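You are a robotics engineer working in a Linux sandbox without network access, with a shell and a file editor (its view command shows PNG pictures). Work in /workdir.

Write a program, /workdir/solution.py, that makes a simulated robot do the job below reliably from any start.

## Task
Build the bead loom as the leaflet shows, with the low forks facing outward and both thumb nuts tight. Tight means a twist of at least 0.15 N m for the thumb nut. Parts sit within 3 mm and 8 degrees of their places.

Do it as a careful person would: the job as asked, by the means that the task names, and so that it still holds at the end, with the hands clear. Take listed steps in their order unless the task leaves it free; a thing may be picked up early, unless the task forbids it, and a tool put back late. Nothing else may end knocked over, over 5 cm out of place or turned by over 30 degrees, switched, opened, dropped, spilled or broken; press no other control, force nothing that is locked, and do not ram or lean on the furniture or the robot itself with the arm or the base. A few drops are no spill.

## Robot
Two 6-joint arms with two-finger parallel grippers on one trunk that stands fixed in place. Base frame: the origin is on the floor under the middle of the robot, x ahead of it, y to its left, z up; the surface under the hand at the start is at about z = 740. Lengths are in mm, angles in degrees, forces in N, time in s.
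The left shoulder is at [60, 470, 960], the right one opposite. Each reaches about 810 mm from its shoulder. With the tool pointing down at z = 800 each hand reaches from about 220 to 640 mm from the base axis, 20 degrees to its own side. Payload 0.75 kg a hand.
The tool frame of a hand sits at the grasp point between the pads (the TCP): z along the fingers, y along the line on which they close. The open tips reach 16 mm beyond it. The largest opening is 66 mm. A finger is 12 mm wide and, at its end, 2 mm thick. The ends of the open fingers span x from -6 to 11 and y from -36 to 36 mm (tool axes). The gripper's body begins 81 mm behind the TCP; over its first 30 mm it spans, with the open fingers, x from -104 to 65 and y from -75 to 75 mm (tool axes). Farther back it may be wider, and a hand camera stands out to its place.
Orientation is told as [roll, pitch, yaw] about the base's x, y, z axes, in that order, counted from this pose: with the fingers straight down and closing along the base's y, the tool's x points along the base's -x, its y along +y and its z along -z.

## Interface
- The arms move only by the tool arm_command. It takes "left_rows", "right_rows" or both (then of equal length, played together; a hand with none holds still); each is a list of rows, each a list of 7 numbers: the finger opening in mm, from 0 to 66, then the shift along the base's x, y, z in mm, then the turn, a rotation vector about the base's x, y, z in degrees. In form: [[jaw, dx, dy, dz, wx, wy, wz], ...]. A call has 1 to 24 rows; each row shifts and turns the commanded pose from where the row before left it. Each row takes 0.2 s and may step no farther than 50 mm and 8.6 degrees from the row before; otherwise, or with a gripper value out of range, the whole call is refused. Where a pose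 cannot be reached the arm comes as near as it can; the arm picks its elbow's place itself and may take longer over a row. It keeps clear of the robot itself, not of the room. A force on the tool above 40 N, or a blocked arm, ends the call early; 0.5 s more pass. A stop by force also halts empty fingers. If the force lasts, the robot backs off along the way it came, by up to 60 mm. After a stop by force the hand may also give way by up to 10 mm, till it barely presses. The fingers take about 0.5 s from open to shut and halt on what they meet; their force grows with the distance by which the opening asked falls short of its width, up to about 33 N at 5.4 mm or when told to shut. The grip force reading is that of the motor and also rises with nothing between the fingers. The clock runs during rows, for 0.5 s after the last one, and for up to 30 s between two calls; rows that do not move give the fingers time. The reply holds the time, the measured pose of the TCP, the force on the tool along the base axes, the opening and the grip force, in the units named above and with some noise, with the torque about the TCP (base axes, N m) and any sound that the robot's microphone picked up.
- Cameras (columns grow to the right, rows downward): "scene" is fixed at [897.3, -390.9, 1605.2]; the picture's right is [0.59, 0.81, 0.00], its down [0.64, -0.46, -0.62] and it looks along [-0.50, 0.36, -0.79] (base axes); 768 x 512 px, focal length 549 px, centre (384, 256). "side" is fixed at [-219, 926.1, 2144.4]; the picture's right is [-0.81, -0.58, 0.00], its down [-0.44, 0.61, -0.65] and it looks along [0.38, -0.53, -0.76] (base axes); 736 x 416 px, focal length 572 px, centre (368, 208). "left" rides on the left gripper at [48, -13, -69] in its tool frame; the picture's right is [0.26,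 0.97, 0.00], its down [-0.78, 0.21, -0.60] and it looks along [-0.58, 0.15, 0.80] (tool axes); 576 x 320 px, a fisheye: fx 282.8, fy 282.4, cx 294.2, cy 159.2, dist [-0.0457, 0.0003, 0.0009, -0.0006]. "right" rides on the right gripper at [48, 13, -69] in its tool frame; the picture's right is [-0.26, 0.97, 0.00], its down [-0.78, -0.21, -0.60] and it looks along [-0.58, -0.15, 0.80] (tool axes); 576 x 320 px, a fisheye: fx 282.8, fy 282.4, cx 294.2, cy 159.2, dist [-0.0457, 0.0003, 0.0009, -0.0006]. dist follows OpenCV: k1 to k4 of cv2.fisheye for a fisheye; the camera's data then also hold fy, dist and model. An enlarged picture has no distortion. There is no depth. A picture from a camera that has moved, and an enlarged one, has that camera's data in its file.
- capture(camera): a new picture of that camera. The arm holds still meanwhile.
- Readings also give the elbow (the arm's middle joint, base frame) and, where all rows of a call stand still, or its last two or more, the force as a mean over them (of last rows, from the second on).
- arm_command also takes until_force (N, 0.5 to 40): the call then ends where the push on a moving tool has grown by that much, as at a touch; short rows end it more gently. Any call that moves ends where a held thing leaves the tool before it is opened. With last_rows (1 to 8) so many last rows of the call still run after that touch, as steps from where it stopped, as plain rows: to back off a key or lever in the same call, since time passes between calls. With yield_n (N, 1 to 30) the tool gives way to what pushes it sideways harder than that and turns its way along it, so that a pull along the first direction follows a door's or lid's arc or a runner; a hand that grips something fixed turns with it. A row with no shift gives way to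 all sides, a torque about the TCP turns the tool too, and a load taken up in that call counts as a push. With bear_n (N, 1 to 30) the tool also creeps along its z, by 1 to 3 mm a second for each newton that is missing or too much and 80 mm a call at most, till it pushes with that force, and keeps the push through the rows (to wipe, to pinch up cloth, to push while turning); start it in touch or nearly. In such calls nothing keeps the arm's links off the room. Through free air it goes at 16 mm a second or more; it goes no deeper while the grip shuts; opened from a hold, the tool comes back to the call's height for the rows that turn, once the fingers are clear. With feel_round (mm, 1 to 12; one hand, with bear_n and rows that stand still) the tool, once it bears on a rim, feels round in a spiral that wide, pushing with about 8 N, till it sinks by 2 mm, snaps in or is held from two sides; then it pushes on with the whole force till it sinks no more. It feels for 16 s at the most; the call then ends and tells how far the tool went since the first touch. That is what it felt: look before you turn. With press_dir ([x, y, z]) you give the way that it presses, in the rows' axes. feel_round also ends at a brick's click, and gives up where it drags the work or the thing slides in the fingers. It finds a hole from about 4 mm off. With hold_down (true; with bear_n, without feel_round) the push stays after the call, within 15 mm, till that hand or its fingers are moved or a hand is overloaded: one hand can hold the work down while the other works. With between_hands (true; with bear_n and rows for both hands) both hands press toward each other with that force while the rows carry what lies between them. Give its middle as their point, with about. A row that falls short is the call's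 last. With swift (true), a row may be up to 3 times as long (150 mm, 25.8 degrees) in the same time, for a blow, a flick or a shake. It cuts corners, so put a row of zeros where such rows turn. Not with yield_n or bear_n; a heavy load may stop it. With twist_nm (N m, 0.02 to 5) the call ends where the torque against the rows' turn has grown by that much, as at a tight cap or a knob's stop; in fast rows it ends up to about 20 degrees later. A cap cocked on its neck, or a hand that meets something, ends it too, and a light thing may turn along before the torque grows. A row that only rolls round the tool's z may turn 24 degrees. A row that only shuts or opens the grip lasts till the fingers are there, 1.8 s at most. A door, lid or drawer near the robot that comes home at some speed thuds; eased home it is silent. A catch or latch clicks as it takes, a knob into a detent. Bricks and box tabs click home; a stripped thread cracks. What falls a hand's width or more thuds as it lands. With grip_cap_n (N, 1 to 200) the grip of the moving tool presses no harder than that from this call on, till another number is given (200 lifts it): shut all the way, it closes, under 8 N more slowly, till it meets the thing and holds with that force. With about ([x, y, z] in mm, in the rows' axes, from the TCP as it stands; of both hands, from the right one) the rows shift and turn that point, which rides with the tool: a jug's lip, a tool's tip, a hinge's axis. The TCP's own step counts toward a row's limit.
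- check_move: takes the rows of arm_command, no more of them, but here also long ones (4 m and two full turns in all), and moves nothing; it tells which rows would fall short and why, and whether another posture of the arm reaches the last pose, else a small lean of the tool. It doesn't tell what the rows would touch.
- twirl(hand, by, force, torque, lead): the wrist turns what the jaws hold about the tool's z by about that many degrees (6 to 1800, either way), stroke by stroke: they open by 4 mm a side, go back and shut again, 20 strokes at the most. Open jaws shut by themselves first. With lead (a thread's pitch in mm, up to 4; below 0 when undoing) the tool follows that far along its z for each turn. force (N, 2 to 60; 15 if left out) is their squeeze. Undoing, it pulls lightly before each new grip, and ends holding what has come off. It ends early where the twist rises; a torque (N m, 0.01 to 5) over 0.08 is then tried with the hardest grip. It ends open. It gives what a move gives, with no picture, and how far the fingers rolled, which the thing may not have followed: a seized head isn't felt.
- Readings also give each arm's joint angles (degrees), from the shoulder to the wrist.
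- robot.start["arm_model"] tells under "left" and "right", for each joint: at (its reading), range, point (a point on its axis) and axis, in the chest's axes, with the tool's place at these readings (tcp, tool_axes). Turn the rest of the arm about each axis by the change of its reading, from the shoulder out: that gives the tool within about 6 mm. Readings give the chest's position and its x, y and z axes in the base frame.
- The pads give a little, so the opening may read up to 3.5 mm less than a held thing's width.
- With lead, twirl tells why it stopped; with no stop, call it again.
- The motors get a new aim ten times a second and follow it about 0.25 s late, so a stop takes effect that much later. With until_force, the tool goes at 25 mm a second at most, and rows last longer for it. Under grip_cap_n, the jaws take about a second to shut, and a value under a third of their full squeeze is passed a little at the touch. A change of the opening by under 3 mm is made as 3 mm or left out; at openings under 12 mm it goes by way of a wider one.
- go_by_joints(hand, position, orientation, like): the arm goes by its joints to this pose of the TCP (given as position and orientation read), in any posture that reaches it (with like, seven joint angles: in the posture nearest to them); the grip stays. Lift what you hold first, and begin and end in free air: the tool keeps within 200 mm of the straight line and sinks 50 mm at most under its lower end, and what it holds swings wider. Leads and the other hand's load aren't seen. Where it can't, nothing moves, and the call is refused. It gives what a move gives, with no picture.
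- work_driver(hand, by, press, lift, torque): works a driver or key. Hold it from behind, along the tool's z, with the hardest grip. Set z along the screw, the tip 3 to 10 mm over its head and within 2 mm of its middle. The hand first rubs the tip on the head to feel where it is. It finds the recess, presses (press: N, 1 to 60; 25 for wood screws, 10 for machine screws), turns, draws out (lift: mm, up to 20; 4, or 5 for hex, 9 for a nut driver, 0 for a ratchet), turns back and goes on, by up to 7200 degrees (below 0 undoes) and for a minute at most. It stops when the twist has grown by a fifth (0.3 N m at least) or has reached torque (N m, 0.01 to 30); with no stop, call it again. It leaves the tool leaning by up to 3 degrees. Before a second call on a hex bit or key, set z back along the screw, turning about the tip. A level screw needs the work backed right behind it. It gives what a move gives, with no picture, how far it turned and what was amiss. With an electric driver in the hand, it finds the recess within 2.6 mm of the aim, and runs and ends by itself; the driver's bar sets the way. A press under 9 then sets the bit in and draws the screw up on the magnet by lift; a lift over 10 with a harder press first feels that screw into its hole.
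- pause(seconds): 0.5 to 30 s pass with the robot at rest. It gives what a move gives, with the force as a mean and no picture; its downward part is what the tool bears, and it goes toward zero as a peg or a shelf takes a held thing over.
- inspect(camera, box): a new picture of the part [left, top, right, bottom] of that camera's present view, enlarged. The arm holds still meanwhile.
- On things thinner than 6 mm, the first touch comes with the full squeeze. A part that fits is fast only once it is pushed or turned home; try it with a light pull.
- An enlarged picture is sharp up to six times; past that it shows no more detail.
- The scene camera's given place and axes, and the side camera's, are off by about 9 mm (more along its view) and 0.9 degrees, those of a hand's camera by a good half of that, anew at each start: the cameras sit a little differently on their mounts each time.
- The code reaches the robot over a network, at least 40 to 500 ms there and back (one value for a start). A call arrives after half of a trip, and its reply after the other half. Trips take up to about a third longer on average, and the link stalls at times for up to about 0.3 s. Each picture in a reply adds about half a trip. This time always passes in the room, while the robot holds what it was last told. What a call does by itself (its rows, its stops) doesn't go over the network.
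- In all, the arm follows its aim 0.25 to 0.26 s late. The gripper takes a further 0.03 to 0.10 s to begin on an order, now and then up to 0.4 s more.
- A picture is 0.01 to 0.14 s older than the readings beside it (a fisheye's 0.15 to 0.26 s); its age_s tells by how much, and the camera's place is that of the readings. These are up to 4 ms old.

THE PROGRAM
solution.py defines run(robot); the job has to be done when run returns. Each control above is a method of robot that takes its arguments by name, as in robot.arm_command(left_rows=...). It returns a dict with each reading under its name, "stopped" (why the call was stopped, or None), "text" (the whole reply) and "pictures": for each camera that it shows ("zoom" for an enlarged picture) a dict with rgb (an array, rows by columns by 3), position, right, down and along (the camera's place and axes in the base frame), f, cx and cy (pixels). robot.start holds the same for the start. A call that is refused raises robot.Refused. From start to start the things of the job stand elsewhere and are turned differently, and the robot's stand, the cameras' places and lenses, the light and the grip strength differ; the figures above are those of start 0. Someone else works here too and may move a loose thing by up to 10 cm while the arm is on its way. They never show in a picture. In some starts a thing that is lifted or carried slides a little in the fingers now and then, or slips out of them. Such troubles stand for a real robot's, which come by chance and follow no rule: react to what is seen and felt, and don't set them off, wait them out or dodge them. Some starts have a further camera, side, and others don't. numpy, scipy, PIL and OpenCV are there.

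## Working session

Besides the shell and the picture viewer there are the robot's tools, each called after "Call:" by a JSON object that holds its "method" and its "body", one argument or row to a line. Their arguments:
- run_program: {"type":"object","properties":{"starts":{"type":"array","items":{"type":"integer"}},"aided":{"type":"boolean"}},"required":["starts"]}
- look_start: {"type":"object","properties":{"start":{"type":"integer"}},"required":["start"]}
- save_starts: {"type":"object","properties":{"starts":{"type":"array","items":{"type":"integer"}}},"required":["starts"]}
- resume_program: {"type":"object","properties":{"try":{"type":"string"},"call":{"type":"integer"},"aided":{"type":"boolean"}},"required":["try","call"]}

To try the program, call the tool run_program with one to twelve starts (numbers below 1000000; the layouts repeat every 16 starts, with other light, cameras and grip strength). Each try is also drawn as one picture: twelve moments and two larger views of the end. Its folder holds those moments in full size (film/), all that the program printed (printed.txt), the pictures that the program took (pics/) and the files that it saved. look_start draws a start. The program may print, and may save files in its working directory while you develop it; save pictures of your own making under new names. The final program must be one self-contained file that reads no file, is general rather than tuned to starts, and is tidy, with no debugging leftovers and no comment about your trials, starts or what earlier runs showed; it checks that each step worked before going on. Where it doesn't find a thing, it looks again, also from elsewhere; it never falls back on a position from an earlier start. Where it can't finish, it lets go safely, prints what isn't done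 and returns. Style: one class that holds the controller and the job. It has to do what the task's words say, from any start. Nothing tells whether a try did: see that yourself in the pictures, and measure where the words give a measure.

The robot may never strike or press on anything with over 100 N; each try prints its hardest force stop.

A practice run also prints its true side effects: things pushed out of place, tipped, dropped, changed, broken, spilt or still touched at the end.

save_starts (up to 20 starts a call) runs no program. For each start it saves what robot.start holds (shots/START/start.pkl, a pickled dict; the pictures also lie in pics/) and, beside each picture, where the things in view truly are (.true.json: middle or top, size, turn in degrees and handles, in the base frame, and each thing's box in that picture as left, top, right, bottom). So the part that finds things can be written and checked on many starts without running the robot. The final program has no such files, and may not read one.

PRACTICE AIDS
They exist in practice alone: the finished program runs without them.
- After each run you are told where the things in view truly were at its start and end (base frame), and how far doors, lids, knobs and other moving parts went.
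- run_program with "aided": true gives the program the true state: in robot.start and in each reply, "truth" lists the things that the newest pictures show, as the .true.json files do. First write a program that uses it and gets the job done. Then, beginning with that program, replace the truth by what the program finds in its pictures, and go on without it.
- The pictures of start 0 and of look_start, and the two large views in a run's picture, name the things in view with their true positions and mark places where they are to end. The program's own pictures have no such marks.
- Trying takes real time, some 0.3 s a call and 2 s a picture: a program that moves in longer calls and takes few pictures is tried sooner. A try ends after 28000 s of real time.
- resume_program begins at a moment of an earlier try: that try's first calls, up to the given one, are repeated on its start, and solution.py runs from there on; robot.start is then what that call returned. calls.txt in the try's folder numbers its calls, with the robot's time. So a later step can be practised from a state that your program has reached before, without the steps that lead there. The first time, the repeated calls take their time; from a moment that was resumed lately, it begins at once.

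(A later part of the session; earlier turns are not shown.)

```bash
cd /workdir; cat src/h_skills.py
```

```text
    # ----------------------------------------------------------------------- taking and placing

    def take(self, move):
        """Looks at the thing from close by, grips it as planned and lifts it clear."""
        arm, hold, thing = move.arm, move.grip, move.thing
        planned = self.pose(thing)
        arm.jaw = 66.0
        self.travel(arm, shifted(planned @ move.start @ hold.pose, UP * 70), 1)
        self.expect(self.look(arm), thing)
        place = self.pose(thing) @ move.start
        goal = place @ hold.pose
        arm.jaw = min(hold.width + 16, 66.0)
        self.steer(arm, shifted(goal, UP * 45), shifted(goal, UP * 20))
        self.arrive(arm, goal, np.array([0, 0, 10.0]), 0, 1.3)
        self.set_jaw(arm, 0)
        if abs(arm.opening + 1.0 - hold.width) > 3.5:
            self.failed_goals.append(goal)
            self.set_jaw(arm, hold.width + 16)
            raise Setback(f"the grip on the {thing.name} missed", thing)
        rest = inverse(self.tool(arm)) @ place
        rest[1, 3] -= carry(rest, hold.pose[:3, 3] + hold.pose[:3, 2] * 10)[1]
        self.put(thing, rest, spread(1, 0.6, 0.8, 2, 2, 2), holder=arm)
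        arm.width = arm.opening
        self.rise(arm, 45)

    def see_held(self, arm, view):
        """Learns how the held thing lies in the fingers, where it may have slid a little or far."""
        thing, far = arm.held, max(arm.held.kind.shape.radius / 5, 6)
        self.loosen(thing.slot, spread(1, 0.1, 1, 0.5, 2.5, 0.5))
        fit, doubt = self.measure(view, thing), self.doubt.copy()
        self.loosen(thing.slot, spread(0.8 * far, 0.5, far, 2, 10, 3))
        slid_far = self.measure(view, thing)
        if slid_far.score > fit.score + 0.04:
            fit = slid_far
        else:
            self.doubt = doubt
        if abs(arm.opening - arm.width) > 3 or fit.count < 20 or fit.score < thing.kind.sure:
            raise Setback(f"the {thing.name} is not seen in the hand")
        self.learn(fit)

    def hover(self, arm, parent, pose, mouth):
        """Brings the held thing over the mouth of its place, looking at both on the way.

        Gives the tool's goal and the point of the tool at which the thing will touch first."""
        thing = arm.held

        def goal():
            return (self.pose(parent) @ pose if parent else pose) @ inverse(self.own_pose(thing))

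        self.travel(arm, shifted(goal(), UP * (mouth + 48)), 1)
        for height in (mouth + 20, mouth + 13):
            view = self.look(arm)
            if parent:
                self.expect(view, parent)
            self.see_held(arm, view)
            self.steer(arm, shifted(goal(), UP * height), rest=int(height > mouth + 15))
        point = carry(self.own_pose(thing), (0, 0, -TENON) if thing.sort == "upright" and pose[2, 2] > 0.9 else (0, 0, 0))
        return goal(), point

    def insert(self, arm, goal, point, mouth):
        """Lowers the held thing, stirring it where it bears on a rim; tells whether it went all the way."""
        left, radii = self.lower(arm, goal, point, mouth), [8.0, 6.0, 4.0, 2.0]
        while left > (2.2 if mouth else 4.0):
            if not radii:
                return False
            self.stir(arm, goal, point, radii.pop())
            stuck, left = left, self.miss(arm, goal, point)[1]
            if left < stuck - 1.2:
                left = self.lower(arm, goal, point, mouth)
        return True

    def place(self, arm, move):
        """Sets the held thing down as planned; where it stays on a rim, lifts it and aims anew."""
        mouth, pose = move.seat.depth if move.seat else 0.0, move.pose
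        for _ in range(4):
            goal, point = self.hover(arm, move.parent, pose, mouth)
            if self.settle(arm, goal, point, mouth + 2, 0.8 if mouth else 2.0):
                if self.insert(arm, goal, point, mouth):
                    return self.let_go(arm, move.parent, pose, SEATED if move.seat else STANDING)
                self.unload(arm)
            self.rise(arm, 35)
            self.loosen(self.base.slot, spread(1, 1, 0.01, 0.01, 0.01, 0.4))
        self.failed_goals.append(goal)
        raise Setback(f"the {arm.held.name} does not go in")

    def let_go(self, arm, parent, pose, doubt):
        """Opens the fingers, draws the hand up and looks where the thing has come to rest."""
        thing = arm.held
        self.unload(arm)
        self.set_jaw(arm, arm.opening + 15)
        self.put(thing, pose, doubt, parent)
        self.rise(arm, 60)
        self.set_jaw(arm, 66)
        self.expect(self.look(arm), thing)

    def carry_out(self, move):
        """Takes a thing and puts it at a seat or a free spot."""
        self.take(move)
        if move.seat and move.thing.sort == "nut":
            self.start_nut(move.arm, move.seat)
        else:
            self.place(move.arm, move)

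    # ----------------------------------------------------------------------- thumb nuts

    def stroke(self, arm, nut, angle, **options):
        """Turns the gripped nut clockwise about its own axis; tells whether the stroke ran to its end."""
        start, axis, aims = tool_pose(arm, arm.aim), frame((NUT_OFFSET, 0, 0)), []
        for turn in np.linspace(0, angle, math.ceil(angle / 7.9) + 1)[1:]:
            aims.append(joint_angles(arm, start @ axis @ flat(0, 0, 0, turn) @ inverse(axis)))
        whole = self.play(arm, aims, **options)
        if abs(arm.opening - arm.width) > 3:
            raise Setback("the thumb nut has left the fingers", nut)
        return whole

    def see_nut(self, arm, nut):
        """Looks at the nut on its stud, with which the base may have been drawn along."""
        self.loosen(self.base.slot, spread(3, 3, 0.01, 0.01, 0.01, 1))
        self.loosen(nut.slot, spread(0.1, 0.1, 1, 0.3, 0.3, 0.1))
        self.expect(self.look(arm), nut)

    def straddle(self, arm, nut, floor):
        """Brings the open fingertips to either side of the nut, at least so far above the spool; tells whether they got there."""
        point, foot = np.array([NUT_OFFSET, 0, 16]), self.pose(nut)[:3, 3]
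        goal = frame(foot, self.tool(arm)[:3, :3]) @ frame(-point)
        arm.free = None
        for count in range(18):
            beside, above = self.miss(arm, goal, point)
            if above < max(TABLE + NUT_FOOT + floor - foot[2], -3):
                self.steer(arm, shifted(goal, UP * 3.5))
                self.nudge(arm, [arm.aim + np.eye(6)[1] * (arm.sag - (arm.aim - arm.q)[1]) / 2])
            elif above < 5 + count / 10 and beside < 1.3 + count / 12:
                break
            elif self.sink(arm, goal, point, 2.0 * (above >= 5)):
                self.unload(arm)
                break
        beside, above = self.miss(arm, goal, point)
        return above < 7 and beside < 3

    def pinch_nut(self, arm):
        """Shuts the fingers; tells whether they hold the nut and nothing else."""
        self.set_jaw(arm, 0)
        arm.width = arm.opening
        return abs(arm.opening - 23) < 2.5

    def regrip(self, arm, nut):
        """Opens the fingers, turns the wrist back and grips the nut again, the tips just clear of the spool."""
        self.set_jaw(arm, 42)
        back = np.r_[arm.aim[:5], -STROKE / 2 * arm.side]
        turn = tool_pose(arm, back)[:3, :3] - tool_pose(arm, arm.aim)[:3, :3]
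        self.nudge(arm, [back, joint_angles(arm, shifted(tool_pose(arm, back), -turn[:, 0] * NUT_OFFSET))], 1)
        for floor in (1.2, 2.4, 3.2):
            self.see_nut(arm, nut)
            if self.straddle(arm, nut, floor) and self.pinch_nut(arm):
                return
            self.set_jaw(arm, 42)
        raise Setback("the grip on the thumb nut missed", nut)

    def tighten(self, arm, nut):
        """Turns the nut on until the fingers slip, again and again from the angle at which they bite on its flutes.

        Gives the twists that this took, each paired with the twist of the empty wrist."""
        twists, roll = [], np.eye(6)[5] * arm.side
        for count in range(6):
            if count and not self.pinch_nut(arm):
                break
            self.stroke(arm, nut, 14)
            loaded = arm.twist
            back = 13 if loaded > 0.29 else 5
            self.set_jaw(arm, 32)
            self.nudge(arm, [arm.aim - (back + 6) * roll, arm.aim - back * roll])
            twists.append((loaded, arm.twist))
        return twists

    def start_nut(self, arm, seat):
        """Sets the held nut on its stud and gives it the first stroke."""
        nut = arm.held
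        turn = min(nut.kind.turns, key=lambda turn: abs(STROKE / 2 + arm.side * joint_angles(
            arm, self.pose(self.base) @ seat.pose @ turn @ inverse(self.own_pose(nut)))[5]))
        start = shifted(seat.pose @ turn, UP * (seat.depth - LEAD_IN))
        goal, point = self.hover(arm, self.base, start, LEAD_IN)
        if angle_between(goal[:3, 2], -UP) > 7 or length(point[:2] - (NUT_OFFSET, 0)) > 4:
            raise Setback("the thumb nut has slid in the fingers")
        self.arrive(arm, goal, point, LEAD_IN + 2, 0.8)
        self.lower(arm, goal, point, LEAD_IN)
        in_hand = self.own_pose(nut)
        self.put(nut, start, spread(0.3, 0.3, 1, 1, 1, 1), self.base)
        for _ in range(3):
            self.stroke(arm, nut, STROKE / 3)
            if self.miss(arm, goal, point)[1] > 2:
                self.stir(arm, goal, point, 2.0)
        beside, above = self.miss(arm, goal, point)
        if beside > 4 or above > 2:
            self.put(nut, in_hand, spread(1, 1, 1, 2, 2, 2), holder=arm)
            raise Setback("the thumb nut does not go onto its stud")

    def reach_for(self, nut):
        """The arm whose fingers are round a nut on its stud; if there is none, the best one is brought there."""
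        for arm in self.arms:
            if length(self.tool(arm)[:3, 3] - self.pose(nut)[:3, 3]) < 25:
                return arm
        options = []
        for arm in self.arms:
            axes = about_z(heading(self.pose(nut)[:3, 3] - arm.shoulder) - STROKE / 2) @ TOOL_DOWN
            pose = frame(self.pose(nut)[:3, 3] + UP * 3, axes) @ frame((-NUT_OFFSET, 0, -16))
            options.append((strain(arm, pose), arm, pose))
        cost, arm, pose = min(options, key=lambda option: option[0])
        if cost == np.inf:
            raise Setback("the thumb nut on its stud is out of reach")
        arm.jaw = 42.0
        self.travel(arm, shifted(pose, UP * 40))
        self.arrive(arm, pose, np.array([NUT_OFFSET, 0, 16]), 3, 1.5)
        return arm

    def run_down(self, nut):
        """Turns a nut on its stud stroke by stroke until the twist rises, then tightens it."""
        arm, twists, seated = self.reach_for(nut), [], False
        for _ in range(22):
            self.regrip(arm, nut)
            if not seated:
                seated = not self.stroke(arm, nut, STROKE, twist_nm=0.1) or arm.twist > 0.3
                nut.rest = shifted(nut.rest, -UP * np.clip(self.pose(nut)[2, 3] - TABLE - NUT_FOOT, 0, PITCH * STROKE / 360))
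                continue
            twists += self.tighten(arm, nut)
            loaded, empty = np.array(twists).T
            nut.twist = np.sort(loaded)[-3:].mean() - empty.mean()
            if nut.twist < TIGHT / 2:
                twists, seated = [], False
            elif len(twists) >= (12 if nut.twist > FIRM_TWIST else 24):
                self.set_jaw(arm, 42)
                self.rise(arm, 50)
                self.set_jaw(arm, 66)
                return self.see_nut(arm, nut)
        raise Setback("the thumb nut does not get tight", nut)

    # ----------------------------------------------------------------------- sliding things

    def pull(self, pull):
        """Draws the base along a planned track by the shut fingertips in a mortise."""
        arm, obstacles = pull.arm, self.obstacles([self.base])
        stands = [self.stand(), *pull.track]

        def tool_at(stand, hold):
            return flat(*stand[:2], TABLE, stand[2]) @ frame(pull.handle) @ hold.pose

        def cost(hold):
            poses = [tool_at(stands[index], hold) for index in (0, len(stands) // 2, -1)]
            if trunk_distance(carry(shifted(poses[-1], np.r_[pull.way * 18, -6]), hand_points(0, arm.side))) < 0:
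                return np.inf
            return hold.cost + sum(strain(arm, pose) + self.room_cost(arm, pose, 0, obstacles) for pose in poses) / 3

        hold = min(handle_grips(), key=cost)
        if cost(hold) == np.inf:
            return False
        arm.jaw, self.vain_pulls = 66.0, self.vain_pulls + 1
        self.travel(arm, shifted(tool_at(self.stand(), hold), UP * 70), 1)
        self.expect(self.look(arm), self.base)
        self.set_jaw(arm, 0)
        goal = tool_at(self.stand(), hold)
        self.steer(arm, shifted(goal, UP * 28))
        self.arrive(arm, goal, TIP, 11, 2.0)
        if self.lower(arm, goal, TIP, 9) > 4:
            self.failed_goals.append(goal)
            raise Setback("the fingertips did not find the mortise", self.base)
        for first in range(0, len(pull.track), 6):
            leg = [self.stand(), *pull.track[first:first + 6]]
            arrived = self.drag(arm, [tool_at(stand, hold) for stand in leg[1:]], pull.way)
            x, y, yaw = min(leg, key=lambda stand: self.miss(arm, tool_at(stand, hold), TIP)[0])
            self.put(self.base, flat(x, y, TABLE, yaw), spread(12, 12, 0.3, 0.1, 0.1, 4))
            self.expect(self.look(arm), self.base)
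            if not arrived or length((self.stand() - leg[-1]) * (1, 1, 2.5)) > 18:
                break
        self.ease(arm)
        self.rise(arm, 50)
        self.loosen(self.base.slot, spread(2, 2, 0.05, 0.02, 0.02, 1))
        for thing in self.known():
            if thing.parent is self.base and not thing.done:
                self.loosen(thing.slot, STANDING * 4)
        self.set_jaw(arm, 66)
        self.expect(self.look(arm), self.base)
        gaps_left = [length((stand - stands[-1]) * (1, 1, 2.5)) for stand in (stands[0], self.stand())]
        self.vain_pulls -= gaps_left[1] < max(gaps_left[0] - 25, gaps_left[0] / 2)
        return True

    def drag(self, arm, track, way):
        """Leads the loaded fingertips along a track, the aim running ahead as far as it takes.

        They may hardly press down, which would pin the base to the table. Tells whether they got to the end."""
        goal, before = track[-1], np.inf
        for _ in range(len(track) + 14):
            here, pulling = carry(self.tool(arm), TIP), length(arm.force[:2])
            left = (carry(goal, TIP) - here)[:2] @ way
            if left < 3 or pulling > 30:
                return left < 3
            near, slopes = track[max(len(track) - 1 - int(left / STRIDE), 0)], self.point_slopes(arm, TIP)
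            give = slopes[:3].T / 1000 / RADIAN / JOINT_STIFFNESS[:, None]
            off = carry(near, TIP) - here
            if before - left < 3 and pulling > 10:
                change = give @ np.r_[way * 4, 0]
            else:
                spin = wrapped(heading(near[:2, 1]) - heading(self.tool(arm)[:2, 1]))
                ahead = min(left, 12 if before < np.inf else 8)
                change = np.linalg.solve(slopes, np.r_[off[:2] / 2 + way * (ahead - off[:2] @ way / 2), 0, 0, 0, spin / 2])
            excess = arm.force[2] - 4 - 2 * max(-off[2] - 4, 0)
            change += give[:, 2] * excess if excess > 0 else np.linalg.solve(slopes, np.eye(6)[2] * np.clip(off[2] - 1, -1.5, 2))
            aim = arm.aim + change
            if abs(aim - arm.q)[:5].max() > 7.2 or trunk_distance(carry(tool_pose(arm, aim), hand_points(0, arm.side))) < -5:
                return False
            if not self.play(arm, [aim - change / 2, aim]):
                return False
            before = left
        return False

    def rake(self, thing):
        """Draws a part into the open by the shut fingertips, which press lightly on its top."""
        obstacles, points = self.obstacles([thing]), carry(self.pose(thing), thing.kind.shape.edges[:, :3])
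        middle = carry(self.pose(thing), thing.kind.shape.middle)
        top, upper = np.r_[middle[:2], points[:, 2].max()], points[points[:, 2] > middle[2] - 2]

        def promise(way):
            end = top + way * RAKE
            beyond = max(min(length((end - arm.shoulder)[:2]) for arm in self.arms) - 560, self.front + 20 - end[0], 0)
            return sum(least_distance(upper + way * RAKE * share, obstacles) for share in (0.2, 0.5, 1)) - beyond

        def cost(option):
            arm, pose = option
            return sum(strain(arm, end) + self.room_cost(arm, end, 0, obstacles) for end in (pose, shifted(pose, way * RAKE)))

        way = max((about_z(angle)[:, 0] for angle in range(0, 360, 15)), key=promise)
        poses = [flat(0, 0, 0, heading(way)) @ hold.pose for hold in handle_grips()]
        arm, goal = min(itertools.product(self.arms, [shifted(pose, top - carry(pose, TIP)) for pose in poses]), key=cost)
        if cost((arm, goal)) < np.inf:
            arm.jaw = 0.0
            self.travel(arm, shifted(goal, UP * 30))
            self.arrive(arm, goal, TIP, 4, 2.0)
            self.lower(arm, shifted(goal, -UP * 4), TIP, 0)
            self.drag(arm, [shifted(goal, way * step - UP * 5) for step in np.arange(STRIDE, RAKE + 1, STRIDE)], way[:2])
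            self.ease(arm)
            self.rise(arm, 50)

    def free_up(self, things):
        """Rakes out one of the things that lies loose where no grip can get at it."""
        for thing in things:
            loose = thing.parent is None or thing.parent is self.base
            if loose and self.route(thing, self.free_berths(thing, thing.kind.rests)).cost == np.inf:
                return self.rake(thing)

    def bring_base_near(self):
        """Slides the base, with loose parts first set out of its way, until the open seats are within easy reach."""
        for _ in range(12):
            for plan in self.slide_plans():
                swept = [thing for thing, hit in zip(plan.loose, plan.swept) if hit]
                if swept:
                    track = np.vstack([pull.track for pull in plan.pulls])
                    move = self.route(swept[0], self.free_berths(swept[0], swept[0].kind.rests[:1], track))
                    if move.cost < np.inf:
                        self.carry_out(move)
                        break
                elif self.pull(plan.pulls[0]):
                    break
            else:
                return
```

```bash
cd /workdir; cat src/i_find.py src/j_job.py
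```

```text
    # ----------------------------------------------------------------------- finding things

    def peek(self, point, spin=0, lean=10, arms=None, height=140):
        """A view of a place on the table from the hand that gets there best and finds least in the way."""
        obstacles, options, marks = self.obstacles(), [], ring(*point - UP * 4, 10, 6)[:, :3]
        solids = [solid for pose, sort in obstacles if length(carry(pose, sort.shape.middle) - point) > 3
                  for solid in placed(sort.shape.solids, pose)]
        for arm, slant, turn in itertools.product(arms or self.arms, range(-30, 61, 10), (0, 90, -90, 180)):
            axes = about_z(heading(point - arm.shoulder)) @ about_y(-slant) @ about_z(spin + turn) @ TOOL_DOWN
            pose = frame(np.r_[point[:2], TABLE + 15] + axes[:, 2] / axes[2, 2] * (height - 15), axes)
            cost = strain(arm, pose) + ((slant - lean) / 25) ** 2 + abs(turn) / 45 + 4 * bool(arm.held)
            if cost < np.inf:
                cost += max(30 - self.clearance(arm, pose, 66, obstacles), 0) ** 2 / 20
                options.append((cost + 16 * hidden(marks, carry(pose, camera_place(arm.side)), solids).mean(), arm, pose))
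        if not options:
            return None
        _, arm, pose = min(options, key=lambda option: option[0])
        arm.jaw = arm.jaw if arm.held else 66.0
        self.travel(arm, pose, 1)
        return self.look(arm)

    def overview(self):
        """Enlarged views of the whole table from the fixed cameras, with the arms out of the way."""
        if not self.far_views:
            for arm in self.arms:
                self.park(arm)
            views = [self.look_from(camera, np.array(list(itertools.product((230, 730), (y - 210, y + 210), (TABLE, TABLE + 40)))))
                     for camera in self.cameras for y in (0, 340, -340)]
            self.far_views = [view for view in views if view]
            for view in self.far_views if self.base.rest is not None else []:
                self.observe(view, self.base, self.base.kind.sure, strict=True)
        return self.far_views

    def ground(self, thing, centre, radius, step):
        """A grid of places round a centre, on the table or on the flat top on which a part would come to lie there."""
        x, y = np.meshgrid(*[np.arange(max(middle - radius, low), min(middle + radius, high), step)
                             for middle, (low, high) in zip(centre, WORK_AREA)])
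        places = np.c_[x.ravel(), y.ravel(), np.full(x.size, TABLE)]
        for other in self.known():
            pose = self.pose(other)
            for box in other.kind.shape.bulks if other.sort in ("base", "block", "cradle", "spool") and pose[2, 2] > 0.99 else []:
                beside = distances(carry(inverse(pose), places) * (1, 1, 0) + UP * box[2], box[None])
                if thing.kind.grips:
                    places[beside < 0, 2] = np.maximum(places[beside < 0, 2], pose[2, 3] + box[2] + box[5])
                else:
                    places = places[beside > 40]
        return places

    def match(self, view, thing, centre, radius, tumbled=False):
        """The best fits to a view of a lost thing round a centre, at rest on a flat top or else leaning on something."""
        shape, blockers = self.family(thing)[1], self.blockers(view, [])
        step, view.pose = float(np.clip(shape.radius / 9, 4, 12)), self.viewpoint(view, self.mean)
        places, eye = self.ground(thing, centre, radius, step), view.pose[:3, 3]
        places = places[inside(view, project(view, places), 8)]
        if thing.kind.grips:
            twins = [solid for other in self.known() if other.sort == thing.sort
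                     for solid in placed(other.kind.shape.solids, self.pose(other))]
            middles = places + UP * 10
            places = places[~(hidden(middles, eye, blockers) | hidden(middles + unit(middles - eye) * 90, eye, twins))]
        if not len(places):
            return []
        turn = 0.9 * step / shape.radius / RADIAN
        leeway = spread(6, 6, 9, 9, 9, 9) if tumbled else spread(step, step, 0.3, 0.2, 0.2, turn)
        stances = tumbles(thing.kind) if tumbled else [
            flat(0, 0, 0, yaw) @ rest for rest in thing.kind.rests[:1 if thing.last is None else None]
            for yaw in yaws(thing.kind, rest, turn)]
        starts = proposals(view, shape, np.array(stances), places, step, 10 + min(len(stances) // 10, 50))
        rough = [refine(view, shape, pose, pose, leeway, blockers, 6.0) for pose in starts]
        axes = [0, 2] if thing.kind.axis is None else [thing.kind.axis]
        marks = np.array([np.r_[carry(fit.pose, shape.middle), fit.pose[:3, axes].ravel() * shape.radius] for fit in rough])
        fits, parts = [], [(pose, sort) for pose, sort in self.obstacles() if sort.grips]
        for guess in (rough[index] for index in distinct(marks, [proof(fit) for fit in rough], step, 4)):
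            fit = self.sight(view, shape, lambda mean: guess.pose, blockers, leeway)
            fit.leeway, fit.middle = leeway, carry(fit.pose, shape.middle)
            fit.rest = fit.pose if tumbled else nudged(guess.start, twist_between(guess.start, fit.pose) * (1, 1, 0, 0, 0, 1))
            if least_distance(fit.middle[None], parts) > 0 and has_colour(view, fit.pose, thing.colour):
                fits.append(fit)
        return fits

    def hints(self, thing):
        """Places that are worth a close look for a lost thing, each with the radius to search."""
        if thing.last is not None:
            yield carry(thing.last, thing.kind.shape.middle), 130
        fits = [fit for view in self.overview() for fit in self.match(view, thing, (0, 0), 1000) if proof(fit) > thing.kind.sure]
        middles = np.array([fit.middle for fit in fits])
        backing = [sum(proof(other) - thing.kind.sure for other in fits if length(other.middle - fit.middle) < 12) for fit in fits]
        for index in distinct(middles, np.add(backing, [proof(fit) for fit in fits]), 40, 4) if fits else []:
            yield middles[index], 55
        for x, y in itertools.product((340, 580), (0, 200, -200, 400, -400)):
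            yield np.array([x, y, TABLE + 30]), 170

    def find(self, thing):
        """Searches for a thing until a close view shows it beyond doubt."""
        for centre, radius in self.hints(thing):
            view = self.peek(centre, 130 * thing.missed, height=140 if thing.kind.grips else 190)
            if view and self.recognise(view, thing, centre, radius):
                return
        thing.missed += 1
        raise Setback(f"the {thing.name} is not found")

    def homes(self, thing):
        """Where a lost thing most likely is, as parent, pose and doubt: a part in its rack or a free seat, else where it was."""
        if not thing.kind.grips:
            return [(None, thing.last, STANDING)]
        seats = [(self.base, seat.pose) for seat in self.seats() if seat.sort == thing.sort]
        twins = [self.pose(other)[:3, 3] for other in self.known() if other.sort == thing.sort]
        return [(parent, pose, ASKEW) for parent, pose in thing.homes + seats
                if all(length(twin - carry(self.pose(parent), pose[:3, 3])) > 15 for twin in twins)]

    def recognise(self, view, thing, centre, radius):
        """Takes the thing into the belief if the view shows it round the centre: at home, at rest on a top, or leaning."""
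        for other in self.known():
            if not other.kind.grips and length(self.pose(other)[:3, 3] - centre) < 260:
                self.observe(view, other, other.kind.sure, strict=True)
        least, again = thing.kind.sure + BEYOND_DOUBT, thing.last is not None
        for parent, pose, doubt in self.homes(thing) if again else []:
            self.put(thing, pose, doubt, parent)
            if (length((self.pose(thing)[:3, 3] - centre)[:2]) < radius and self.observe(view, thing, least)
                    and has_colour(view, self.pose(thing), thing.colour) and self.seen_again(thing)):
                return True
        for tumbled in (False, True) if thing.kind.grips and again else (False,):
            thing.rest = None
            fits = [fit for fit in self.match(view, thing, centre, radius, tumbled) if proof(fit) > least]
            if fits:
                fit = likeliest(fits)
                parent = self.base if thing.kind.grips and gaps(self.stand(), fit.middle[None])[0] < 0 else None
                self.put(thing, inverse(self.pose(parent)) @ fit.rest if parent else fit.rest, fit.leeway * 4, parent)
                if self.observe(view, thing) and (not again or self.seen_again(thing)):
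                    return True
        thing.rest = None
        return False

    def seen_again(self, thing):
        """Tells whether a view from another side bears out where the thing is believed."""
        views = (self.peek(carry(self.pose(thing), thing.kind.shape.middle), spin, 20) for spin in (150, 60, -75))
        return any(not view or self.observe(view, thing, thing.kind.sure + BEYOND_DOUBT / 2) for view in views)

    def calibrate(self, arm):
        """Learns the arm's errors by looking at the base from several sides."""
        centre = self.pose(self.base)[:3, 3] + (-20, -60 * arm.side, 90)
        seen = 0
        for spin, lean, height in ((0, 30, 170), (80, 10, 150), (-80, 20, 150), (170, 30, 150), (40, 20, 170), (-40, 30, 170)):
            view = self.peek(centre, spin, lean, [arm], height)
            seen += bool(view) and self.observe(view, self.base)
            arm.calibrated = seen >= 3 and arm.gauged
            if arm.calibrated:
                return
        raise Setback(f"the {arm.name} camera does not show the base and the fingers clearly", self.base)

    def survey(self):
        """Finds whatever is lost, the base first, and with the first survey the free depth of the table."""
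        for thing in self.things:
            if thing.rest is None:
                self.find(thing)
            for arm in self.arms:
                if not arm.calibrated:
                    self.calibrate(arm)
                    for view in self.far_views:
                        self.observe(view, self.base, self.base.kind.sure)
        if self.front is None:
            spans = np.concatenate([carry(self.pose(thing), thing.kind.shape.edges[:, :3])[:, 0] for thing in self.things])
            self.front, self.back = min(300.0, spans.min() - 5), max(self.back, spans.max() + 20)

    # ----------------------------------------------------------------------- the job

    def candidates(self, seat):
        return [thing for thing in self.things if (thing.sort, thing.colour) == (seat.sort, seat.colour) and not thing.done]

    def sits_in(self, thing, seat, above=0.0):
        """Whether the thing is in its seat, or at most so far above it."""
        off = inverse(self.pose(self.base) @ seat.pose) @ self.pose(thing)
        shift = off[:3, 3] - UP * np.clip(off[2, 3], 0, above)
        cosine = {None: min(off[0, 0], off[2, 2]), 1: abs(off[1, 1]), 2: off[2, 2]}[thing.kind.axis]
        return length(shift) < 2.8 and cosine > math.cos(7 * RADIAN)

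    def fill(self, seat):
        """Brings a part to the seat, by as many moves as it takes."""
        for _ in range(6):
            for thing in self.candidates(seat):
                threaded = thing.sort == "nut" and self.sits_in(thing, seat, seat.depth - 2)
                if threaded:
                    self.run_down(thing)
                    if not self.sits_in(thing, seat, 1.5):
                        raise Setback("the thumb nut is tight above its spool", thing)
                if threaded or self.sits_in(thing, seat):
                    seat.thing, thing.done = thing, True
                    self.put(thing, seat.pose, SOCKETED, self.base)
                    return
            move = self.next_move(self.candidates(seat), seat)
            if not move:
                self.free_up(self.candidates(seat))
                break
            self.carry_out(move)
        raise Setback(f"the {self.candidates(seat)[0].name} does not get to its place", *self.candidates(seat))

    def difficulty(self, seat):
        """How hard a seat is to reach; one with a part already at it comes before all others."""
        if any(self.sits_in(thing, seat, seat.depth) for thing in self.candidates(seat)):
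            return np.inf
        sort, place = self.kinds[seat.sort], self.pose(self.base) @ seat.pose
        return min(99, *[grip_costs(arm, [place], sort.grips, sort.turns).min() for arm in self.arms])

    def assemble(self):
        """Follows the leaflet; within a step the hardest seat goes first, while the others leave it room."""
        for step in self.steps:
            while any(not seat.thing for seat in step):
                self.fill(max((seat for seat in step if not seat.thing), key=self.difficulty))

    def check(self):
        """Looks whether every part still sits in its seat."""
        self.far_views = []
        views = list(self.overview())
        for seat in self.seats():
            thing = seat.thing
            if not any(self.observe(view, thing, thing.kind.sure + BEYOND_DOUBT) for view in views[::-1]):
                view = self.peek(carry(self.pose(thing), thing.kind.shape.middle), height=170)
                if view:
                    self.expect(view, thing)
                    views.append(view)
            if not self.sits_in(thing, seat):
                raise Setback(f"the {thing.name} has left its place", thing)

    # ----------------------------------------------------------------------- setbacks

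    def lose(self, thing):
        """Gives up the belief of where a thing is, but for a hint where to look first."""
        if thing.rest is not None and (not thing.parent or thing.parent.rest is not None):
            thing.last = self.pose(thing)
        if thing.holder:
            thing.holder.held, thing.holder = None, None
        thing.rest, thing.done = None, False
        for seat in self.seats():
            if seat.thing is thing:
                seat.thing = None

    def draw_back(self, arm):
        """Takes a hand that is near the work straight up, after opening it unless it holds something."""
        if arm.adrift:
            self.take_aim(arm)
        height = TABLE + (190 if arm.held else 150) - self.tool(arm)[2, 3]
        if height > 10:
            if not arm.held:
                self.ease(arm)
                self.set_jaw(arm, arm.opening + 15 if arm.opening > 4 else arm.jaw)
            self.rise(arm, height)

    def set_down(self, arm):
        """Puts what the hand holds on a free spot, feeling for the top, as it may lie otherwise than believed."""
        thing = arm.held
        moves = (self.route(thing, self.free_berths(thing, rests)) for rests in (thing.kind.rests[:1], thing.kind.rests))
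        move = next((move for move in moves if move.cost < np.inf), None)
        if move:
            goal = self.berth(move.parent, move.pose).place @ move.grip.pose
            self.travel(arm, shifted(goal, UP * 45))
        else:
            goal = shifted(self.tool(arm), UP * (TABLE + 16 - self.tool(arm)[2, 3]))
        self.steer(arm, shifted(goal, UP * 25))
        self.lower(arm, shifted(goal, -UP * 2), np.zeros(3), 0)
        self.unload(arm)
        self.set_jaw(arm, arm.opening + 15)
        self.lose(thing)
        self.draw_back(arm)

    def recover(self):
        """Gives up what the last setback left in doubt, and takes the hands away from the work."""
        for thing in reversed(self.doubted):
            self.lose(thing)
        self.far_views, self.doubted = [], ()
        self.loosen(self.base.slot, spread(1.5, 1.5, 0.01, 0.01, 0.01, 0.5))
        for arm in self.arms:
            self.draw_back(arm)

    def empty_hands(self):
        for arm in self.arms:
            if arm.held:
                self.set_down(arm)

    def retire(self):
        self.empty_hands()
        for arm in self.arms:
            self.park(arm)

    def undone(self):
        missing = [f"one {thing.name} is not in its place" for thing in self.things if thing.kind.grips and not thing.done]
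        return missing + ["one thumb nut is not tight" for nut in self.nuts if nut.done and nut.twist < TIGHT]

    def attempt(self, steps, tries):
        """Goes through the steps, from the first again after each setback; tells whether it got to the end."""
        for _ in range(tries):
            try:
                self.recover()
                for step in steps:
                    step()
                return True
            except Setback as setback:
                self.doubted = setback.things
                self.report(f"Setback: {setback}.")
            except self.robot.Refused as refusal:
                self.report(f"Refused: {refusal}")
                for arm in self.arms:
                    arm.adrift = True
        return False

    def build(self):
        steps = [self.survey, self.empty_hands, self.survey, self.bring_base_near, self.assemble, self.check]
        checked = self.attempt(steps, MOST_SETBACKS)
        self.attempt([self.retire], 3)
        undone = self.undone() or ([] if checked else ["the last check"])
        self.report("Not done: " + "; ".join(undone) if undone else "The loom is built.")

    @staticmethod
    def report(text):
        print(text)


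def run(robot):
    LoomBuilder(robot).build()
```

```bash
cd /workdir; cat src/f_class.py
```

```text
# --------------------------------------------------------------------------- the robot at its job

WIDE_LENS = [60, 0, 516, 320]
JOINT_PLAY = np.array([0.3, 0.7, 0.4, 0.05, 0.05, 0.25])
JOINT_STIFFNESS = np.array([1.3, 3.5, 4.0, 1.3, 2.5, 0.15])
SLACK = spread(0.5, 0.5, 0.5, 0.12, 0.12, 0.12)
MODEL_ERROR = spread(0.12, 0.12, 0.12, 0.1, 0.1, 0.1)
SOCKETED = spread(0.3, 0.3, 0.2, 1, 0.5, 1)
NOTCHED = spread(0.8, 1.5, 0.5, 0.3, 0.1, 0.7)
SEATED, STANDING = spread(0.7, 0.7, 0.7, 1, 1, 1), spread(2.5, 2.5, 0.15, 0.2, 0.2, 3)
ASKEW = spread(2, 2, 3.5, 3, 3, 3)
ROW_SHIFT, ROW_TURN, ROW_ROLL, ROWS = 42.0, 8.0, 23.0, 24
STROKE, LEAD_IN, PITCH = 270.0, 4.8, 1.0
WORK_AREA = ((190, 760), (-570, 570))
BEYOND_DOUBT = 0.15
MOST_SETBACKS = 14
TIGHT, FIRM_TWIST = 0.15, 0.2


class Setback(Exception):
    """A step did not work out, and left it in doubt where these things are."""

    def __init__(self, reason, *things):
        super().__init__(reason)
        self.things = things


def read_pose(reading, name):
    roll, pitch, yaw = reading[name + "_orientation"]
    return frame(reading[name + "_position"], about_z(yaw) @ about_y(pitch) @ about_x(roll) @ TOOL_DOWN)


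class LoomBuilder:
    """Keeps one Gaussian belief about arms, cameras and parts, moves the arms by it, and builds the loom."""

    def __init__(self, robot):
        self.robot = robot
        self.mean, self.doubt = np.zeros(0), np.zeros((0, 0))
        self.kinds = kinds()
        self.things = []
        self.arms = [self.new_arm(name) for name in ("left", "right")]
        self.cameras = [Record(name=name, picture=picture, slot=self.unknown(spread(8, 8, 10, 0.8, 0.8, 0.8)))
                        for name, picture in robot.start["pictures"].items() if name in ("scene", "side")]
        self.base = self.new_thing("base", "base")
        self.block = self.new_thing("block", "parts block")
        self.cradle = self.new_thing("cradle", "bar cradle")
        self.spools = {colour: self.new_thing("spool", colour + " spool", colour) for colour in STUDS}
        self.nuts = [self.new_thing("nut", "thumb nut", "brass") for _ in STUDS]
        self.cup = self.new_thing("cup", "bead cup")
        self.uprights = [self.new_thing("upright", "upright") for _ in SOCKETS]
        self.rollers = [self.new_thing("roller", "warp roller") for _ in range(2)]
        self.bars = [self.new_thing("bar", "spring bar") for _ in range(2)]
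        for upright, socket in zip(self.uprights, SOCKETS):
            self.put(upright, flat(*socket, BLOCK), SOCKETED, self.block)
        for shaft, (x, z) in zip(self.rollers + self.bars, NOTCHES):
            self.put(shaft, flat(x, 0, z), NOTCHED, self.cradle)
        for thing in self.things:
            thing.homes = [(thing.parent, thing.rest)] if thing.parent else []
        self.steps = leaflet_steps()
        self.front, self.back, self.far_views = None, 650.0, []
        self.doubted, self.failed_goals, self.vain_pulls = (), [], 0

    # ----------------------------------------------------------------------- belief

    def unknown(self, doubt):
        """Adds six unknowns to the belief and gives their indices."""
        slot = np.arange(6) + len(self.mean)
        self.mean, self.doubt = np.r_[self.mean, np.zeros(6)], np.pad(self.doubt, (0, 6))
        self.loosen(slot, doubt)
        return slot

    def loosen(self, slot, doubt, memory=1.0):
        """Adds doubt to six unknowns, of whose past value only the given share is kept."""
        self.mean[slot] *= memory
        self.doubt[slot] *= memory
        self.doubt[:, slot] *= memory
        self.doubt[np.ix_(slot, slot)] += doubt

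    def new_arm(self, name):
        start = self.robot.start
        arm = arm_geometry(name, start)
        arm.zeros = self.unknown(spread(1.0, 0.9, 1.1, 3.5, 2.5, 3.0))
        arm.mount = self.unknown(spread(5, 5, 5, 0.3, 0.3, 0.3))
        arm.eye = self.unknown(spread(5, 5, 7, 0.6, 0.6, 0.6))
        arm.slack = self.unknown(SLACK)
        self.note_arm(arm, start)
        arm.aim = joint_angles(arm, frame(arm.read[:3, 3] + UP * 6, TOOL_DOWN))
        arm.centre, arm.sag, arm.looked = arm.aim - arm.q, 0.0, arm.q
        arm.lens, arm.tips, arm.gauged, arm.calibrated = None, [], False, False
        arm.jaw, arm.held, arm.width, arm.free, arm.adrift = 66.0, None, 0.0, None, False
        return arm

    def new_thing(self, sort, name, colour=None):
        thing = Record(name=name, sort=sort, colour=colour, kind=self.kinds[sort], slot=self.unknown(np.eye(6)), rest=None,
                       last=None, parent=None, holder=None, done=False, missed=0, twist=0.0)
        self.things.append(thing)
        return thing

    def put(self, thing, rest, doubt, parent=None, holder=None):
        """Believes anew that the thing rests at this pose: on the table, on a parent or in a hand."""
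        if thing.holder:
            thing.holder.held = None
        if holder:
            holder.held = thing
        thing.rest, thing.parent, thing.holder = rest, parent, holder
        self.loosen(thing.slot, doubt, 0.0)

    def tool(self, arm, q=None, mean=None):
        """Where the tool truly is when the joints read q."""
        mean = self.mean if mean is None else mean
        pose = tool_pose(arm, (arm.q if q is None else q) + mean[arm.zeros])
        return nudged(self.mounting(arm, mean) @ pose, mean[arm.slack])

    @staticmethod
    def mounting(arm, mean):
        return nudged(frame(arm.shoulder), mean[arm.mount]) @ frame(-arm.shoulder)

    def readings_for(self, arm, pose):
        """What the joints read when the tool truly is at the pose."""
        bare = inverse(self.mounting(arm, self.mean)) @ nudged(pose, -self.mean[arm.slack])
        return joint_angles(arm, bare) - self.mean[arm.zeros]

    def pose(self, thing, mean=None):
        own = self.own_pose(thing, mean)
        if thing.holder:
            return self.tool(thing.holder, None, mean) @ own
        return self.pose(thing.parent, mean) @ own if thing.parent else own

    def own_pose(self, thing, mean=None):
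        """The pose of a thing in the frame of the hand that holds it or of the parent that bears it."""
        return nudged(thing.rest, (self.mean if mean is None else mean)[thing.slot])

    def family(self, thing):
        """The parts that the thing's sockets or notches hold in place, and the shape that they make with it."""
        parts = [other for other in self.things if other.parent is thing and other.rest is not None
                 and (thing is not self.base or other.done and other.sort == "upright")]
        if not parts:
            return parts, thing.kind.shape
        return parts, assembly([(thing.kind.shape, np.eye(4))] + [(part.kind.shape, self.own_pose(part)) for part in parts])

    def seats(self):
        return [seat for step in self.steps for seat in step]

    def known(self, spared=()):
        return [thing for thing in self.things if thing.rest is not None and not any(thing is other for other in spared)
                and (not thing.parent or thing.parent.rest is not None)]

    # ----------------------------------------------------------------------- looking

    def look(self, arm):
        """A view from a hand's camera."""
        view = view_of(self.robot.inspect(camera=arm.name, box=WIDE_LENS)["pictures"]["zoom"])
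        if arm.lens is None:
            arm.lens = inverse(arm.read) @ view.pose
        memory = math.exp(-length(arm.q - arm.looked) / 40)
        self.loosen(arm.slack, SLACK * (1 - memory ** 2), memory)
        arm.looked = arm.q
        view.arm, view.q, view.limbs = arm, arm.q, self.limbs(arm)
        if not arm.gauged and arm.opening > 64:
            self.see_fingers(view)
        return view

    def look_from(self, camera, corners):
        """An enlarged view from a fixed camera that takes in these points, or None if it sees none of them."""
        whole = view_of(camera.picture)
        pixels = project(whole, corners).clip(0, whole.image.shape[1::-1]).astype(int)
        if np.ptp(pixels, axis=0).min() < 30:
            return None
        view = view_of(self.robot.inspect(camera=camera.name, box=np.r_[pixels.min(0), pixels.max(0)].tolist())["pictures"]["zoom"])
        view.arm, view.camera, view.given, view.limbs = None, camera, view.pose, self.limbs(None)
        return view

    def viewpoint(self, view, mean):
        if view.arm:
            return self.tool(view.arm, view.q, mean) @ nudged(view.arm.lens, mean[view.arm.eye])
        return nudged(view.given, mean[view.camera.slot])

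    def limbs(self, looking):
        """The solids of both hands, and of the arms but the one that looks."""
        solids, corners = [], np.array(list(itertools.product((-32, 32), repeat=3)))
        for arm in self.arms:
            solids += placed(hand_solids(round(arm.opening)), self.tool(arm))
            if arm is not looking:
                elbow, wrist, _ = skeleton(arm, arm.q)
                solids += [hull(np.vstack([corners + a, corners + b])) for a, b in ((arm.shoulder, elbow), (elbow, wrist))]
        return solids

    def blockers(self, view, spared):
        """The solids that may hide something from the view: the arms and all things but the spared ones."""
        return view.limbs + [solid for thing in self.known(spared) for solid in placed(thing.kind.shape.solids, self.pose(thing))]

    def sight(self, view, shape, where, blockers, leeway=MODEL_ERROR):
        """Fits a shape whose pose is where(mean) to the view, without changing the belief."""
        view.pose = self.viewpoint(view, self.mean)
        expected = where(self.mean)
        slopes = np.zeros((6, len(self.mean)))
        for index in range(0, len(self.mean), 6):
            for offset, step in enumerate([None] + list(np.eye(6))):
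                mean = self.mean.copy()
                mean[index:index + 6] += 0.01 * (np.arange(1, 7) ** 0.5 if step is None else step)
                twist = twist_between(expected, view.pose @ inverse(self.viewpoint(view, mean)) @ where(mean)) / 0.01
                if step is not None:
                    slopes[:, index + offset - 1] = twist
                elif abs(twist).max() < 1e-4:
                    break
        doubt = slopes @ self.doubt @ slopes.T + leeway
        fit = locate(view, shape, expected, doubt, blockers)
        fit.doubt, fit.slopes, fit.twist = doubt, slopes, twist_between(expected, fit.pose)
        fit.surprise = math.sqrt(fit.twist @ np.linalg.solve(doubt, fit.twist))
        return fit

    def learn(self, fit):
        gain = self.doubt @ fit.slopes.T @ np.linalg.inv(fit.doubt)
        settled = np.linalg.inv(np.linalg.inv(fit.doubt) + fit.weight)
        self.mean = self.mean + gain @ fit.twist
        self.doubt = self.doubt - gain @ (fit.doubt - settled) @ gain.T

    def measure(self, view, thing):
        parts, shape = self.family(thing)
        return self.sight(view, shape, lambda mean: self.pose(thing, mean), self.blockers(view, [thing, *parts]))

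    def observe(self, view, thing, least=0.0, strict=False):
        """Learns a thing's pose from a view; tells whether it was seen where it is believed, with at least this proof.

        If strict, a thing that is in plain view but not there is a setback."""
        fit = self.measure(view, thing)
        if strict and fit.count > 100 and fit.score < 0.7 * thing.kind.sure:
            raise Setback(f"the {thing.name} has moved", thing)
        if fit.count < 20 or fit.score < thing.kind.sure or proof(fit) < least:
            return False
        self.learn(fit)
        return True

    def expect(self, view, thing):
        """Measures a thing that has to be in the view, after the parent that bears it."""
        unseen = [thing.parent] if thing.parent and not self.observe(view, thing.parent) else []
        if not self.observe(view, thing):
            raise Setback(f"the {thing.name} is not seen where it should be", *unseen, thing)

    def see_fingers(self, view):
        """Learns from the open fingers' edges how the camera sits on the hand, once three views agree on it."""
        arm = view.arm
        fit = self.sight(view, finger_shape(arm.opening), lambda mean: self.tool(arm, None, mean), [])
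        if fit.score > 0.8:
            arm.tips.append(carry(inverse(view.pose) @ fit.pose, (3, 0, 16)))
            if sum(length(tip - arm.tips[-1]) < 0.6 for tip in arm.tips) >= 3:
                self.learn(fit)
                arm.gauged = True

    # ----------------------------------------------------------------------- moving

    @staticmethod
    def note_arm(arm, reading):
        arm.read = read_pose(reading, arm.name)
        arm.q, arm.opening = joint_angles(arm, arm.read), reading[arm.name + "_width"]
        arm.force, arm.twist = np.array(reading[arm.name + "_force"]), -arm.read[:3, 2] @ reading[arm.name + "_moment"]
        arm.joints = list(reading[arm.name + "_joint angles"])

    def note(self, reading):
        for arm in self.arms:
            self.note_arm(arm, reading)

    def play(self, arm, aims, rest=0, keep=1.0, **options):
        """Moves the arm's aim through these joint angles; tells whether it ran to the end.

        Of what is known about the joints' sag, which a load would falsify, the given share is kept."""
        rows = []
        for start, end in zip([arm.aim] + list(aims), aims):
            count, excess = 1, 2.0
            turn = ROW_TURN if abs(end - start)[:5].max() > 1e-9 else ROW_ROLL
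            while excess > 1:
                poses = [tool_pose(arm, q) for q in np.linspace(start, end, count + 1)]
                steps = np.array([twist_between(a, b) for a, b in zip(poses, poses[1:])])
                excess = max(np.linalg.norm(steps[:, :3], axis=1).max() / ROW_SHIFT,
                             np.linalg.norm(steps[:, 3:], axis=1).max() / turn)
                count = math.ceil(count * excess)
            rows += steps.tolist()
        rows = [[float(arm.jaw)] + row for row in rows + [[0.0] * 6] * rest]
        before = arm.q
        for first in range(0, len(rows), ROWS):
            reading = self.robot.arm_command(**{arm.name + "_rows": rows[first:first + ROWS]}, **options)
            self.note(reading)
            if reading["stopped"] or "out of reach" in reading["text"]:
                for either in self.arms:
                    either.adrift = True
                self.take_aim(arm)
                return False
        if len(aims):
            arm.aim = aims[-1]
        lag, moved = arm.aim - arm.q, arm.q - before
        if moved[1] > 0.35 and arm.force[2] < 8:
            arm.sag = lag[1]
        centre = np.where(abs(moved) > 0.15, lag - np.sign(moved) * JOINT_PLAY,
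                          np.clip(arm.centre, lag - JOINT_PLAY, lag + JOINT_PLAY))
        if arm.force[2] < 12:
            arm.centre = centre + keep * (arm.centre - centre)
        return True

    def take_aim(self, arm):
        """A call that ends early leaves the commanded poses unknown; this sets one to hold its arm where it is."""
        arm.aim = arm.q + arm.centre
        pose = tool_pose(arm, arm.aim)
        axes = pose[:3, :3] @ TOOL_DOWN
        angles = [heading(axes[2, :0:-1]), -math.asin(axes[2, 0]) / RADIAN, heading(axes[:2, 0])]
        try:
            self.note(self.robot.go_by_joints(hand=arm.name, position=pose[:3, 3].tolist(), orientation=angles, like=arm.joints))
            arm.adrift = False
        except self.robot.Refused:
            arm.aim = arm.q

    def aim_for(self, arm, q, start):
        """The aim under which the joints, coming from start, stop at q in spite of friction and sag."""
        way = q - start
        share = np.clip(abs(way) / 0.08, 0, 1) ** 2
        return q + share * (arm.centre + np.sign(way) * JOINT_PLAY) + (1 - share) * (arm.aim - arm.q)

    def steer(self, arm, *poses, rest=0):
        """A short move through free air, by way of these poses."""
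        stops = [arm.q] + [self.readings_for(arm, within_reach(arm, pose)) for pose in poses]
        self.nudge(arm, [self.aim_for(arm, q, before) for before, q in zip(stops, stops[1:])], rest, keep=0.0)
        arm.free = None

    def nudge(self, arm, aims, rest=0, keep=1.0):
        """Plays aims that have to run to their end, with whatever is held still in the fingers."""
        whole = self.play(arm, aims, rest, keep)
        if arm.held and not arm.jaw and abs(arm.opening - arm.width) > 4:
            raise Setback(f"the {arm.held.name} has left the fingers", arm.held)
        if not whole:
            raise Setback("the arm was stopped")

    def set_jaw(self, arm, opening):
        arm.jaw = float(np.clip(opening, 0, 66))
        self.nudge(arm, [], 2)

    def clearance(self, arm, pose, opening, obstacles, load=None):
        """The least distance from the hand, and its load, to the obstacles, the table, the trunk and the leaflet.

        The fingertips count as a little higher than they are: they may just touch what lies under them."""
        hand = hand_points(round(opening), arm.side)
        points = carry(pose, hand) + UP * 2 * (hand[:, 2:] > 10)
        points = points if load is None else np.vstack([points, carry(pose, load)])
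        heights = points[:, 2] - TABLE
        behind = (self.back + 0.35 * heights - points[:, 0])[heights < 330]
        near = least_distance(points[heights < 135], obstacles)
        return min(behind.min(initial=40), trunk_distance(points), heights.min(), near)

    def obstacles(self, spared=()):
        return [(self.pose(thing), thing.kind) for thing in self.known(spared) if not thing.holder]

    def travel(self, arm, pose, rest=0):
        """Goes up, across and down to a pose, as low as the things on the table allow."""
        for other in self.arms:
            if other is not arm:
                self.park(other)
        self.fly(arm, pose)
        self.steer(arm, pose, rest=rest)

    def fly(self, arm, pose):
        if arm.adrift:
            self.take_aim(arm)
        obstacles, start = self.obstacles(), self.tool(arm)
        load = carry(self.own_pose(arm.held), arm.held.kind.shape.edges[::6, :3]) if arm.held else None
        opening = arm.opening if arm.held else max(arm.jaw, arm.opening)
        for height in np.arange(min(start[2, 3], pose[2, 3]), TABLE + 330, 20):
            ends = [self.readings_for(arm, within_reach(arm, shifted(end, UP * max(height - end[2, 3], 0))))
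                    for end in (start, pose)]
            count = int(abs(ends[1] - ends[0]) @ (0.5, 0.4, 0.3, 0.2, 0.2, 0.1)) + 3
            if all(self.clearance(arm, self.tool(arm, q), opening, obstacles, load) > 22 for q in np.linspace(*ends, count)):
                break
        last = self.readings_for(arm, within_reach(arm, shifted(pose, UP * min(max(height - pose[2, 3], 0), 15))))
        stops = [arm.q, ends[0], ends[1], last]
        aims = [self.aim_for(arm, q, before) for before, q in zip(stops, stops[1:]) if abs(q - before).max() > 0.3]
        if aims:
            self.nudge(arm, aims, keep=0.0)

    def park(self, arm):
        """Swings an arm outward, where it hides nothing from the fixed cameras."""
        home = flat(*arm.shoulder, -55 * arm.side) @ frame((210, 0, 15), TOOL_DOWN)
        if length(self.tool(arm)[:3, 3] - home[:3, 3]) > 40:
            self.fly(arm, home)

    def point_slopes(self, arm, point):
        """Shift of a point of the tool, and turn of the tool, per degree of each joint."""
        slopes = jacobian(arm, arm.q)
        slopes[:3] += np.cross(slopes[3:].T * RADIAN, self.tool(arm)[:3, :3] @ point).T
        return slopes

    def wrist_change(self, arm, point, move):
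        """The turns of the wrist's joints, which have the least play, that move a point of the tool by x, y and yaw."""
        return np.r_[0, 0, 0, np.linalg.solve(self.point_slopes(arm, point)[[0, 1, 5], 3:], move)]

    def astray(self, arm, goal, point):
        """The x, y and yaw that would bring a point of the tool right over its goal."""
        tool = self.tool(arm)
        return np.r_[(carry(goal, point) - carry(tool, point))[:2], twist_between(tool, goal)[5]]

    def sink(self, arm, goal, point, step, gain=0.6):
        """Lowers the tool by a step while the wrist keeps a point of it over its goal.

        Tells whether the tool has come to bear on something."""
        slopes, height = self.point_slopes(arm, point), self.miss(arm, goal, point)[1]
        change = np.linalg.solve(slopes, [0, 0, -step, 0, 0, 0])
        change += gain * self.wrist_change(arm, point, self.astray(arm, goal, point))
        if step >= 1:
            change[1] += max(arm.sag - (arm.aim - arm.q)[1] - 0.25, 0)
        centre = arm.centre
        shake = [arm.aim + change + (0, 0, 0, 0, 0, 2.5)] if step < 1 else []
        self.nudge(arm, shake + [arm.aim + change], keep=0.4)
        sunk = height - self.miss(arm, goal, point)[1]
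        if sunk > 0.6 * step + 0.3 or not arm.free:
            force = np.clip(arm.force[2], 0, arm.free.force + 2 if arm.free else 8)
            arm.free = Record(force=force, lag=arm.aim - arm.q, owed=0.0)
        elif step:
            arm.centre = centre
            arm.free.owed += step - sunk
        return arm.force[2] > (4 if sunk < 0.6 and arm.free.owed > 8 else arm.free.force + 8)

    def miss(self, arm, goal, point):
        """How far a point of the tool lies beside and above its goal."""
        offset = carry(self.tool(arm), point) - carry(goal, point)
        return length(offset[:2]), offset[2]

    def settle(self, arm, goal, point, height, tolerance):
        """Comes down, unless the hand touches, to this height with the point right over its goal; tells whether it did."""
        patience = 5
        for _ in range(20):
            beside, above = self.miss(arm, goal, point)
            left = above - height
            if left < 0.8:
                patience -= 1
                if beside < tolerance or patience < 0:
                    break
            if (left > 22 or beside > 5) and arm.force[2] < 8:
                self.steer(arm, shifted(goal, UP * (height + max(left / 2.5, 9))))
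            elif self.sink(arm, goal, point, np.clip(left - 0.5, 0, np.clip(0.45 * left, 2, 10))):
                self.unload(arm)
                break
        beside, above = self.miss(arm, goal, point)
        return beside < 2.5 and above < height + 3.5

    def arrive(self, arm, goal, point, height, tolerance):
        if not self.settle(arm, goal, point, height, tolerance):
            self.failed_goals.append(goal)
            raise Setback("the hand did not come to rest at its goal")

    def lower(self, arm, goal, point, mouth):
        """Lowers the tool until it is at its goal or bears lightly on something, and gives the height that is left."""
        above = self.miss(arm, goal, point)[1]
        for _ in range(30):
            step = 2.5 if above > mouth - 5 else np.clip(above - 3, 2.5, 8)
            bearing = self.sink(arm, goal, point, step, 0.5 if above > mouth - 1.5 else 0.0)
            above = self.miss(arm, goal, point)[1]
            if bearing or above < -0.5 or (above < 1.5 and arm.free.owed > 3):
                break
        return above

    def unload(self, arm):
        """Takes back what the aim has gone on since the hand last sank freely."""
        self.nudge(arm, [arm.q + arm.free.lag])
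        arm.free.owed = 0.0

    def ease(self, arm):
        """Takes the aim back to where the hand has got, so that it no longer pulls or presses."""
        self.nudge(arm, [arm.q + arm.centre])

    def stir(self, arm, goal, point, radius):
        """Leads a point of the tool round a small level circle about its goal, so that a part that bears on a rim drops in."""
        astray = self.astray(arm, goal, point)
        circle = [about_z(heading(astray) + angle)[:, 0] * radius for angle in range(0, 405, 45)] + [np.zeros(3)]
        self.nudge(arm, [arm.aim + self.wrist_change(arm, point, astray + offset) for offset in circle])

    def rise(self, arm, height, rest=0):
        start = self.tool(arm)
        self.steer(arm, shifted(start, UP * min(5, height / 2)))
        self.steer(arm, shifted(start, UP * height * 0.4), shifted(start, UP * height), rest=rest)
```

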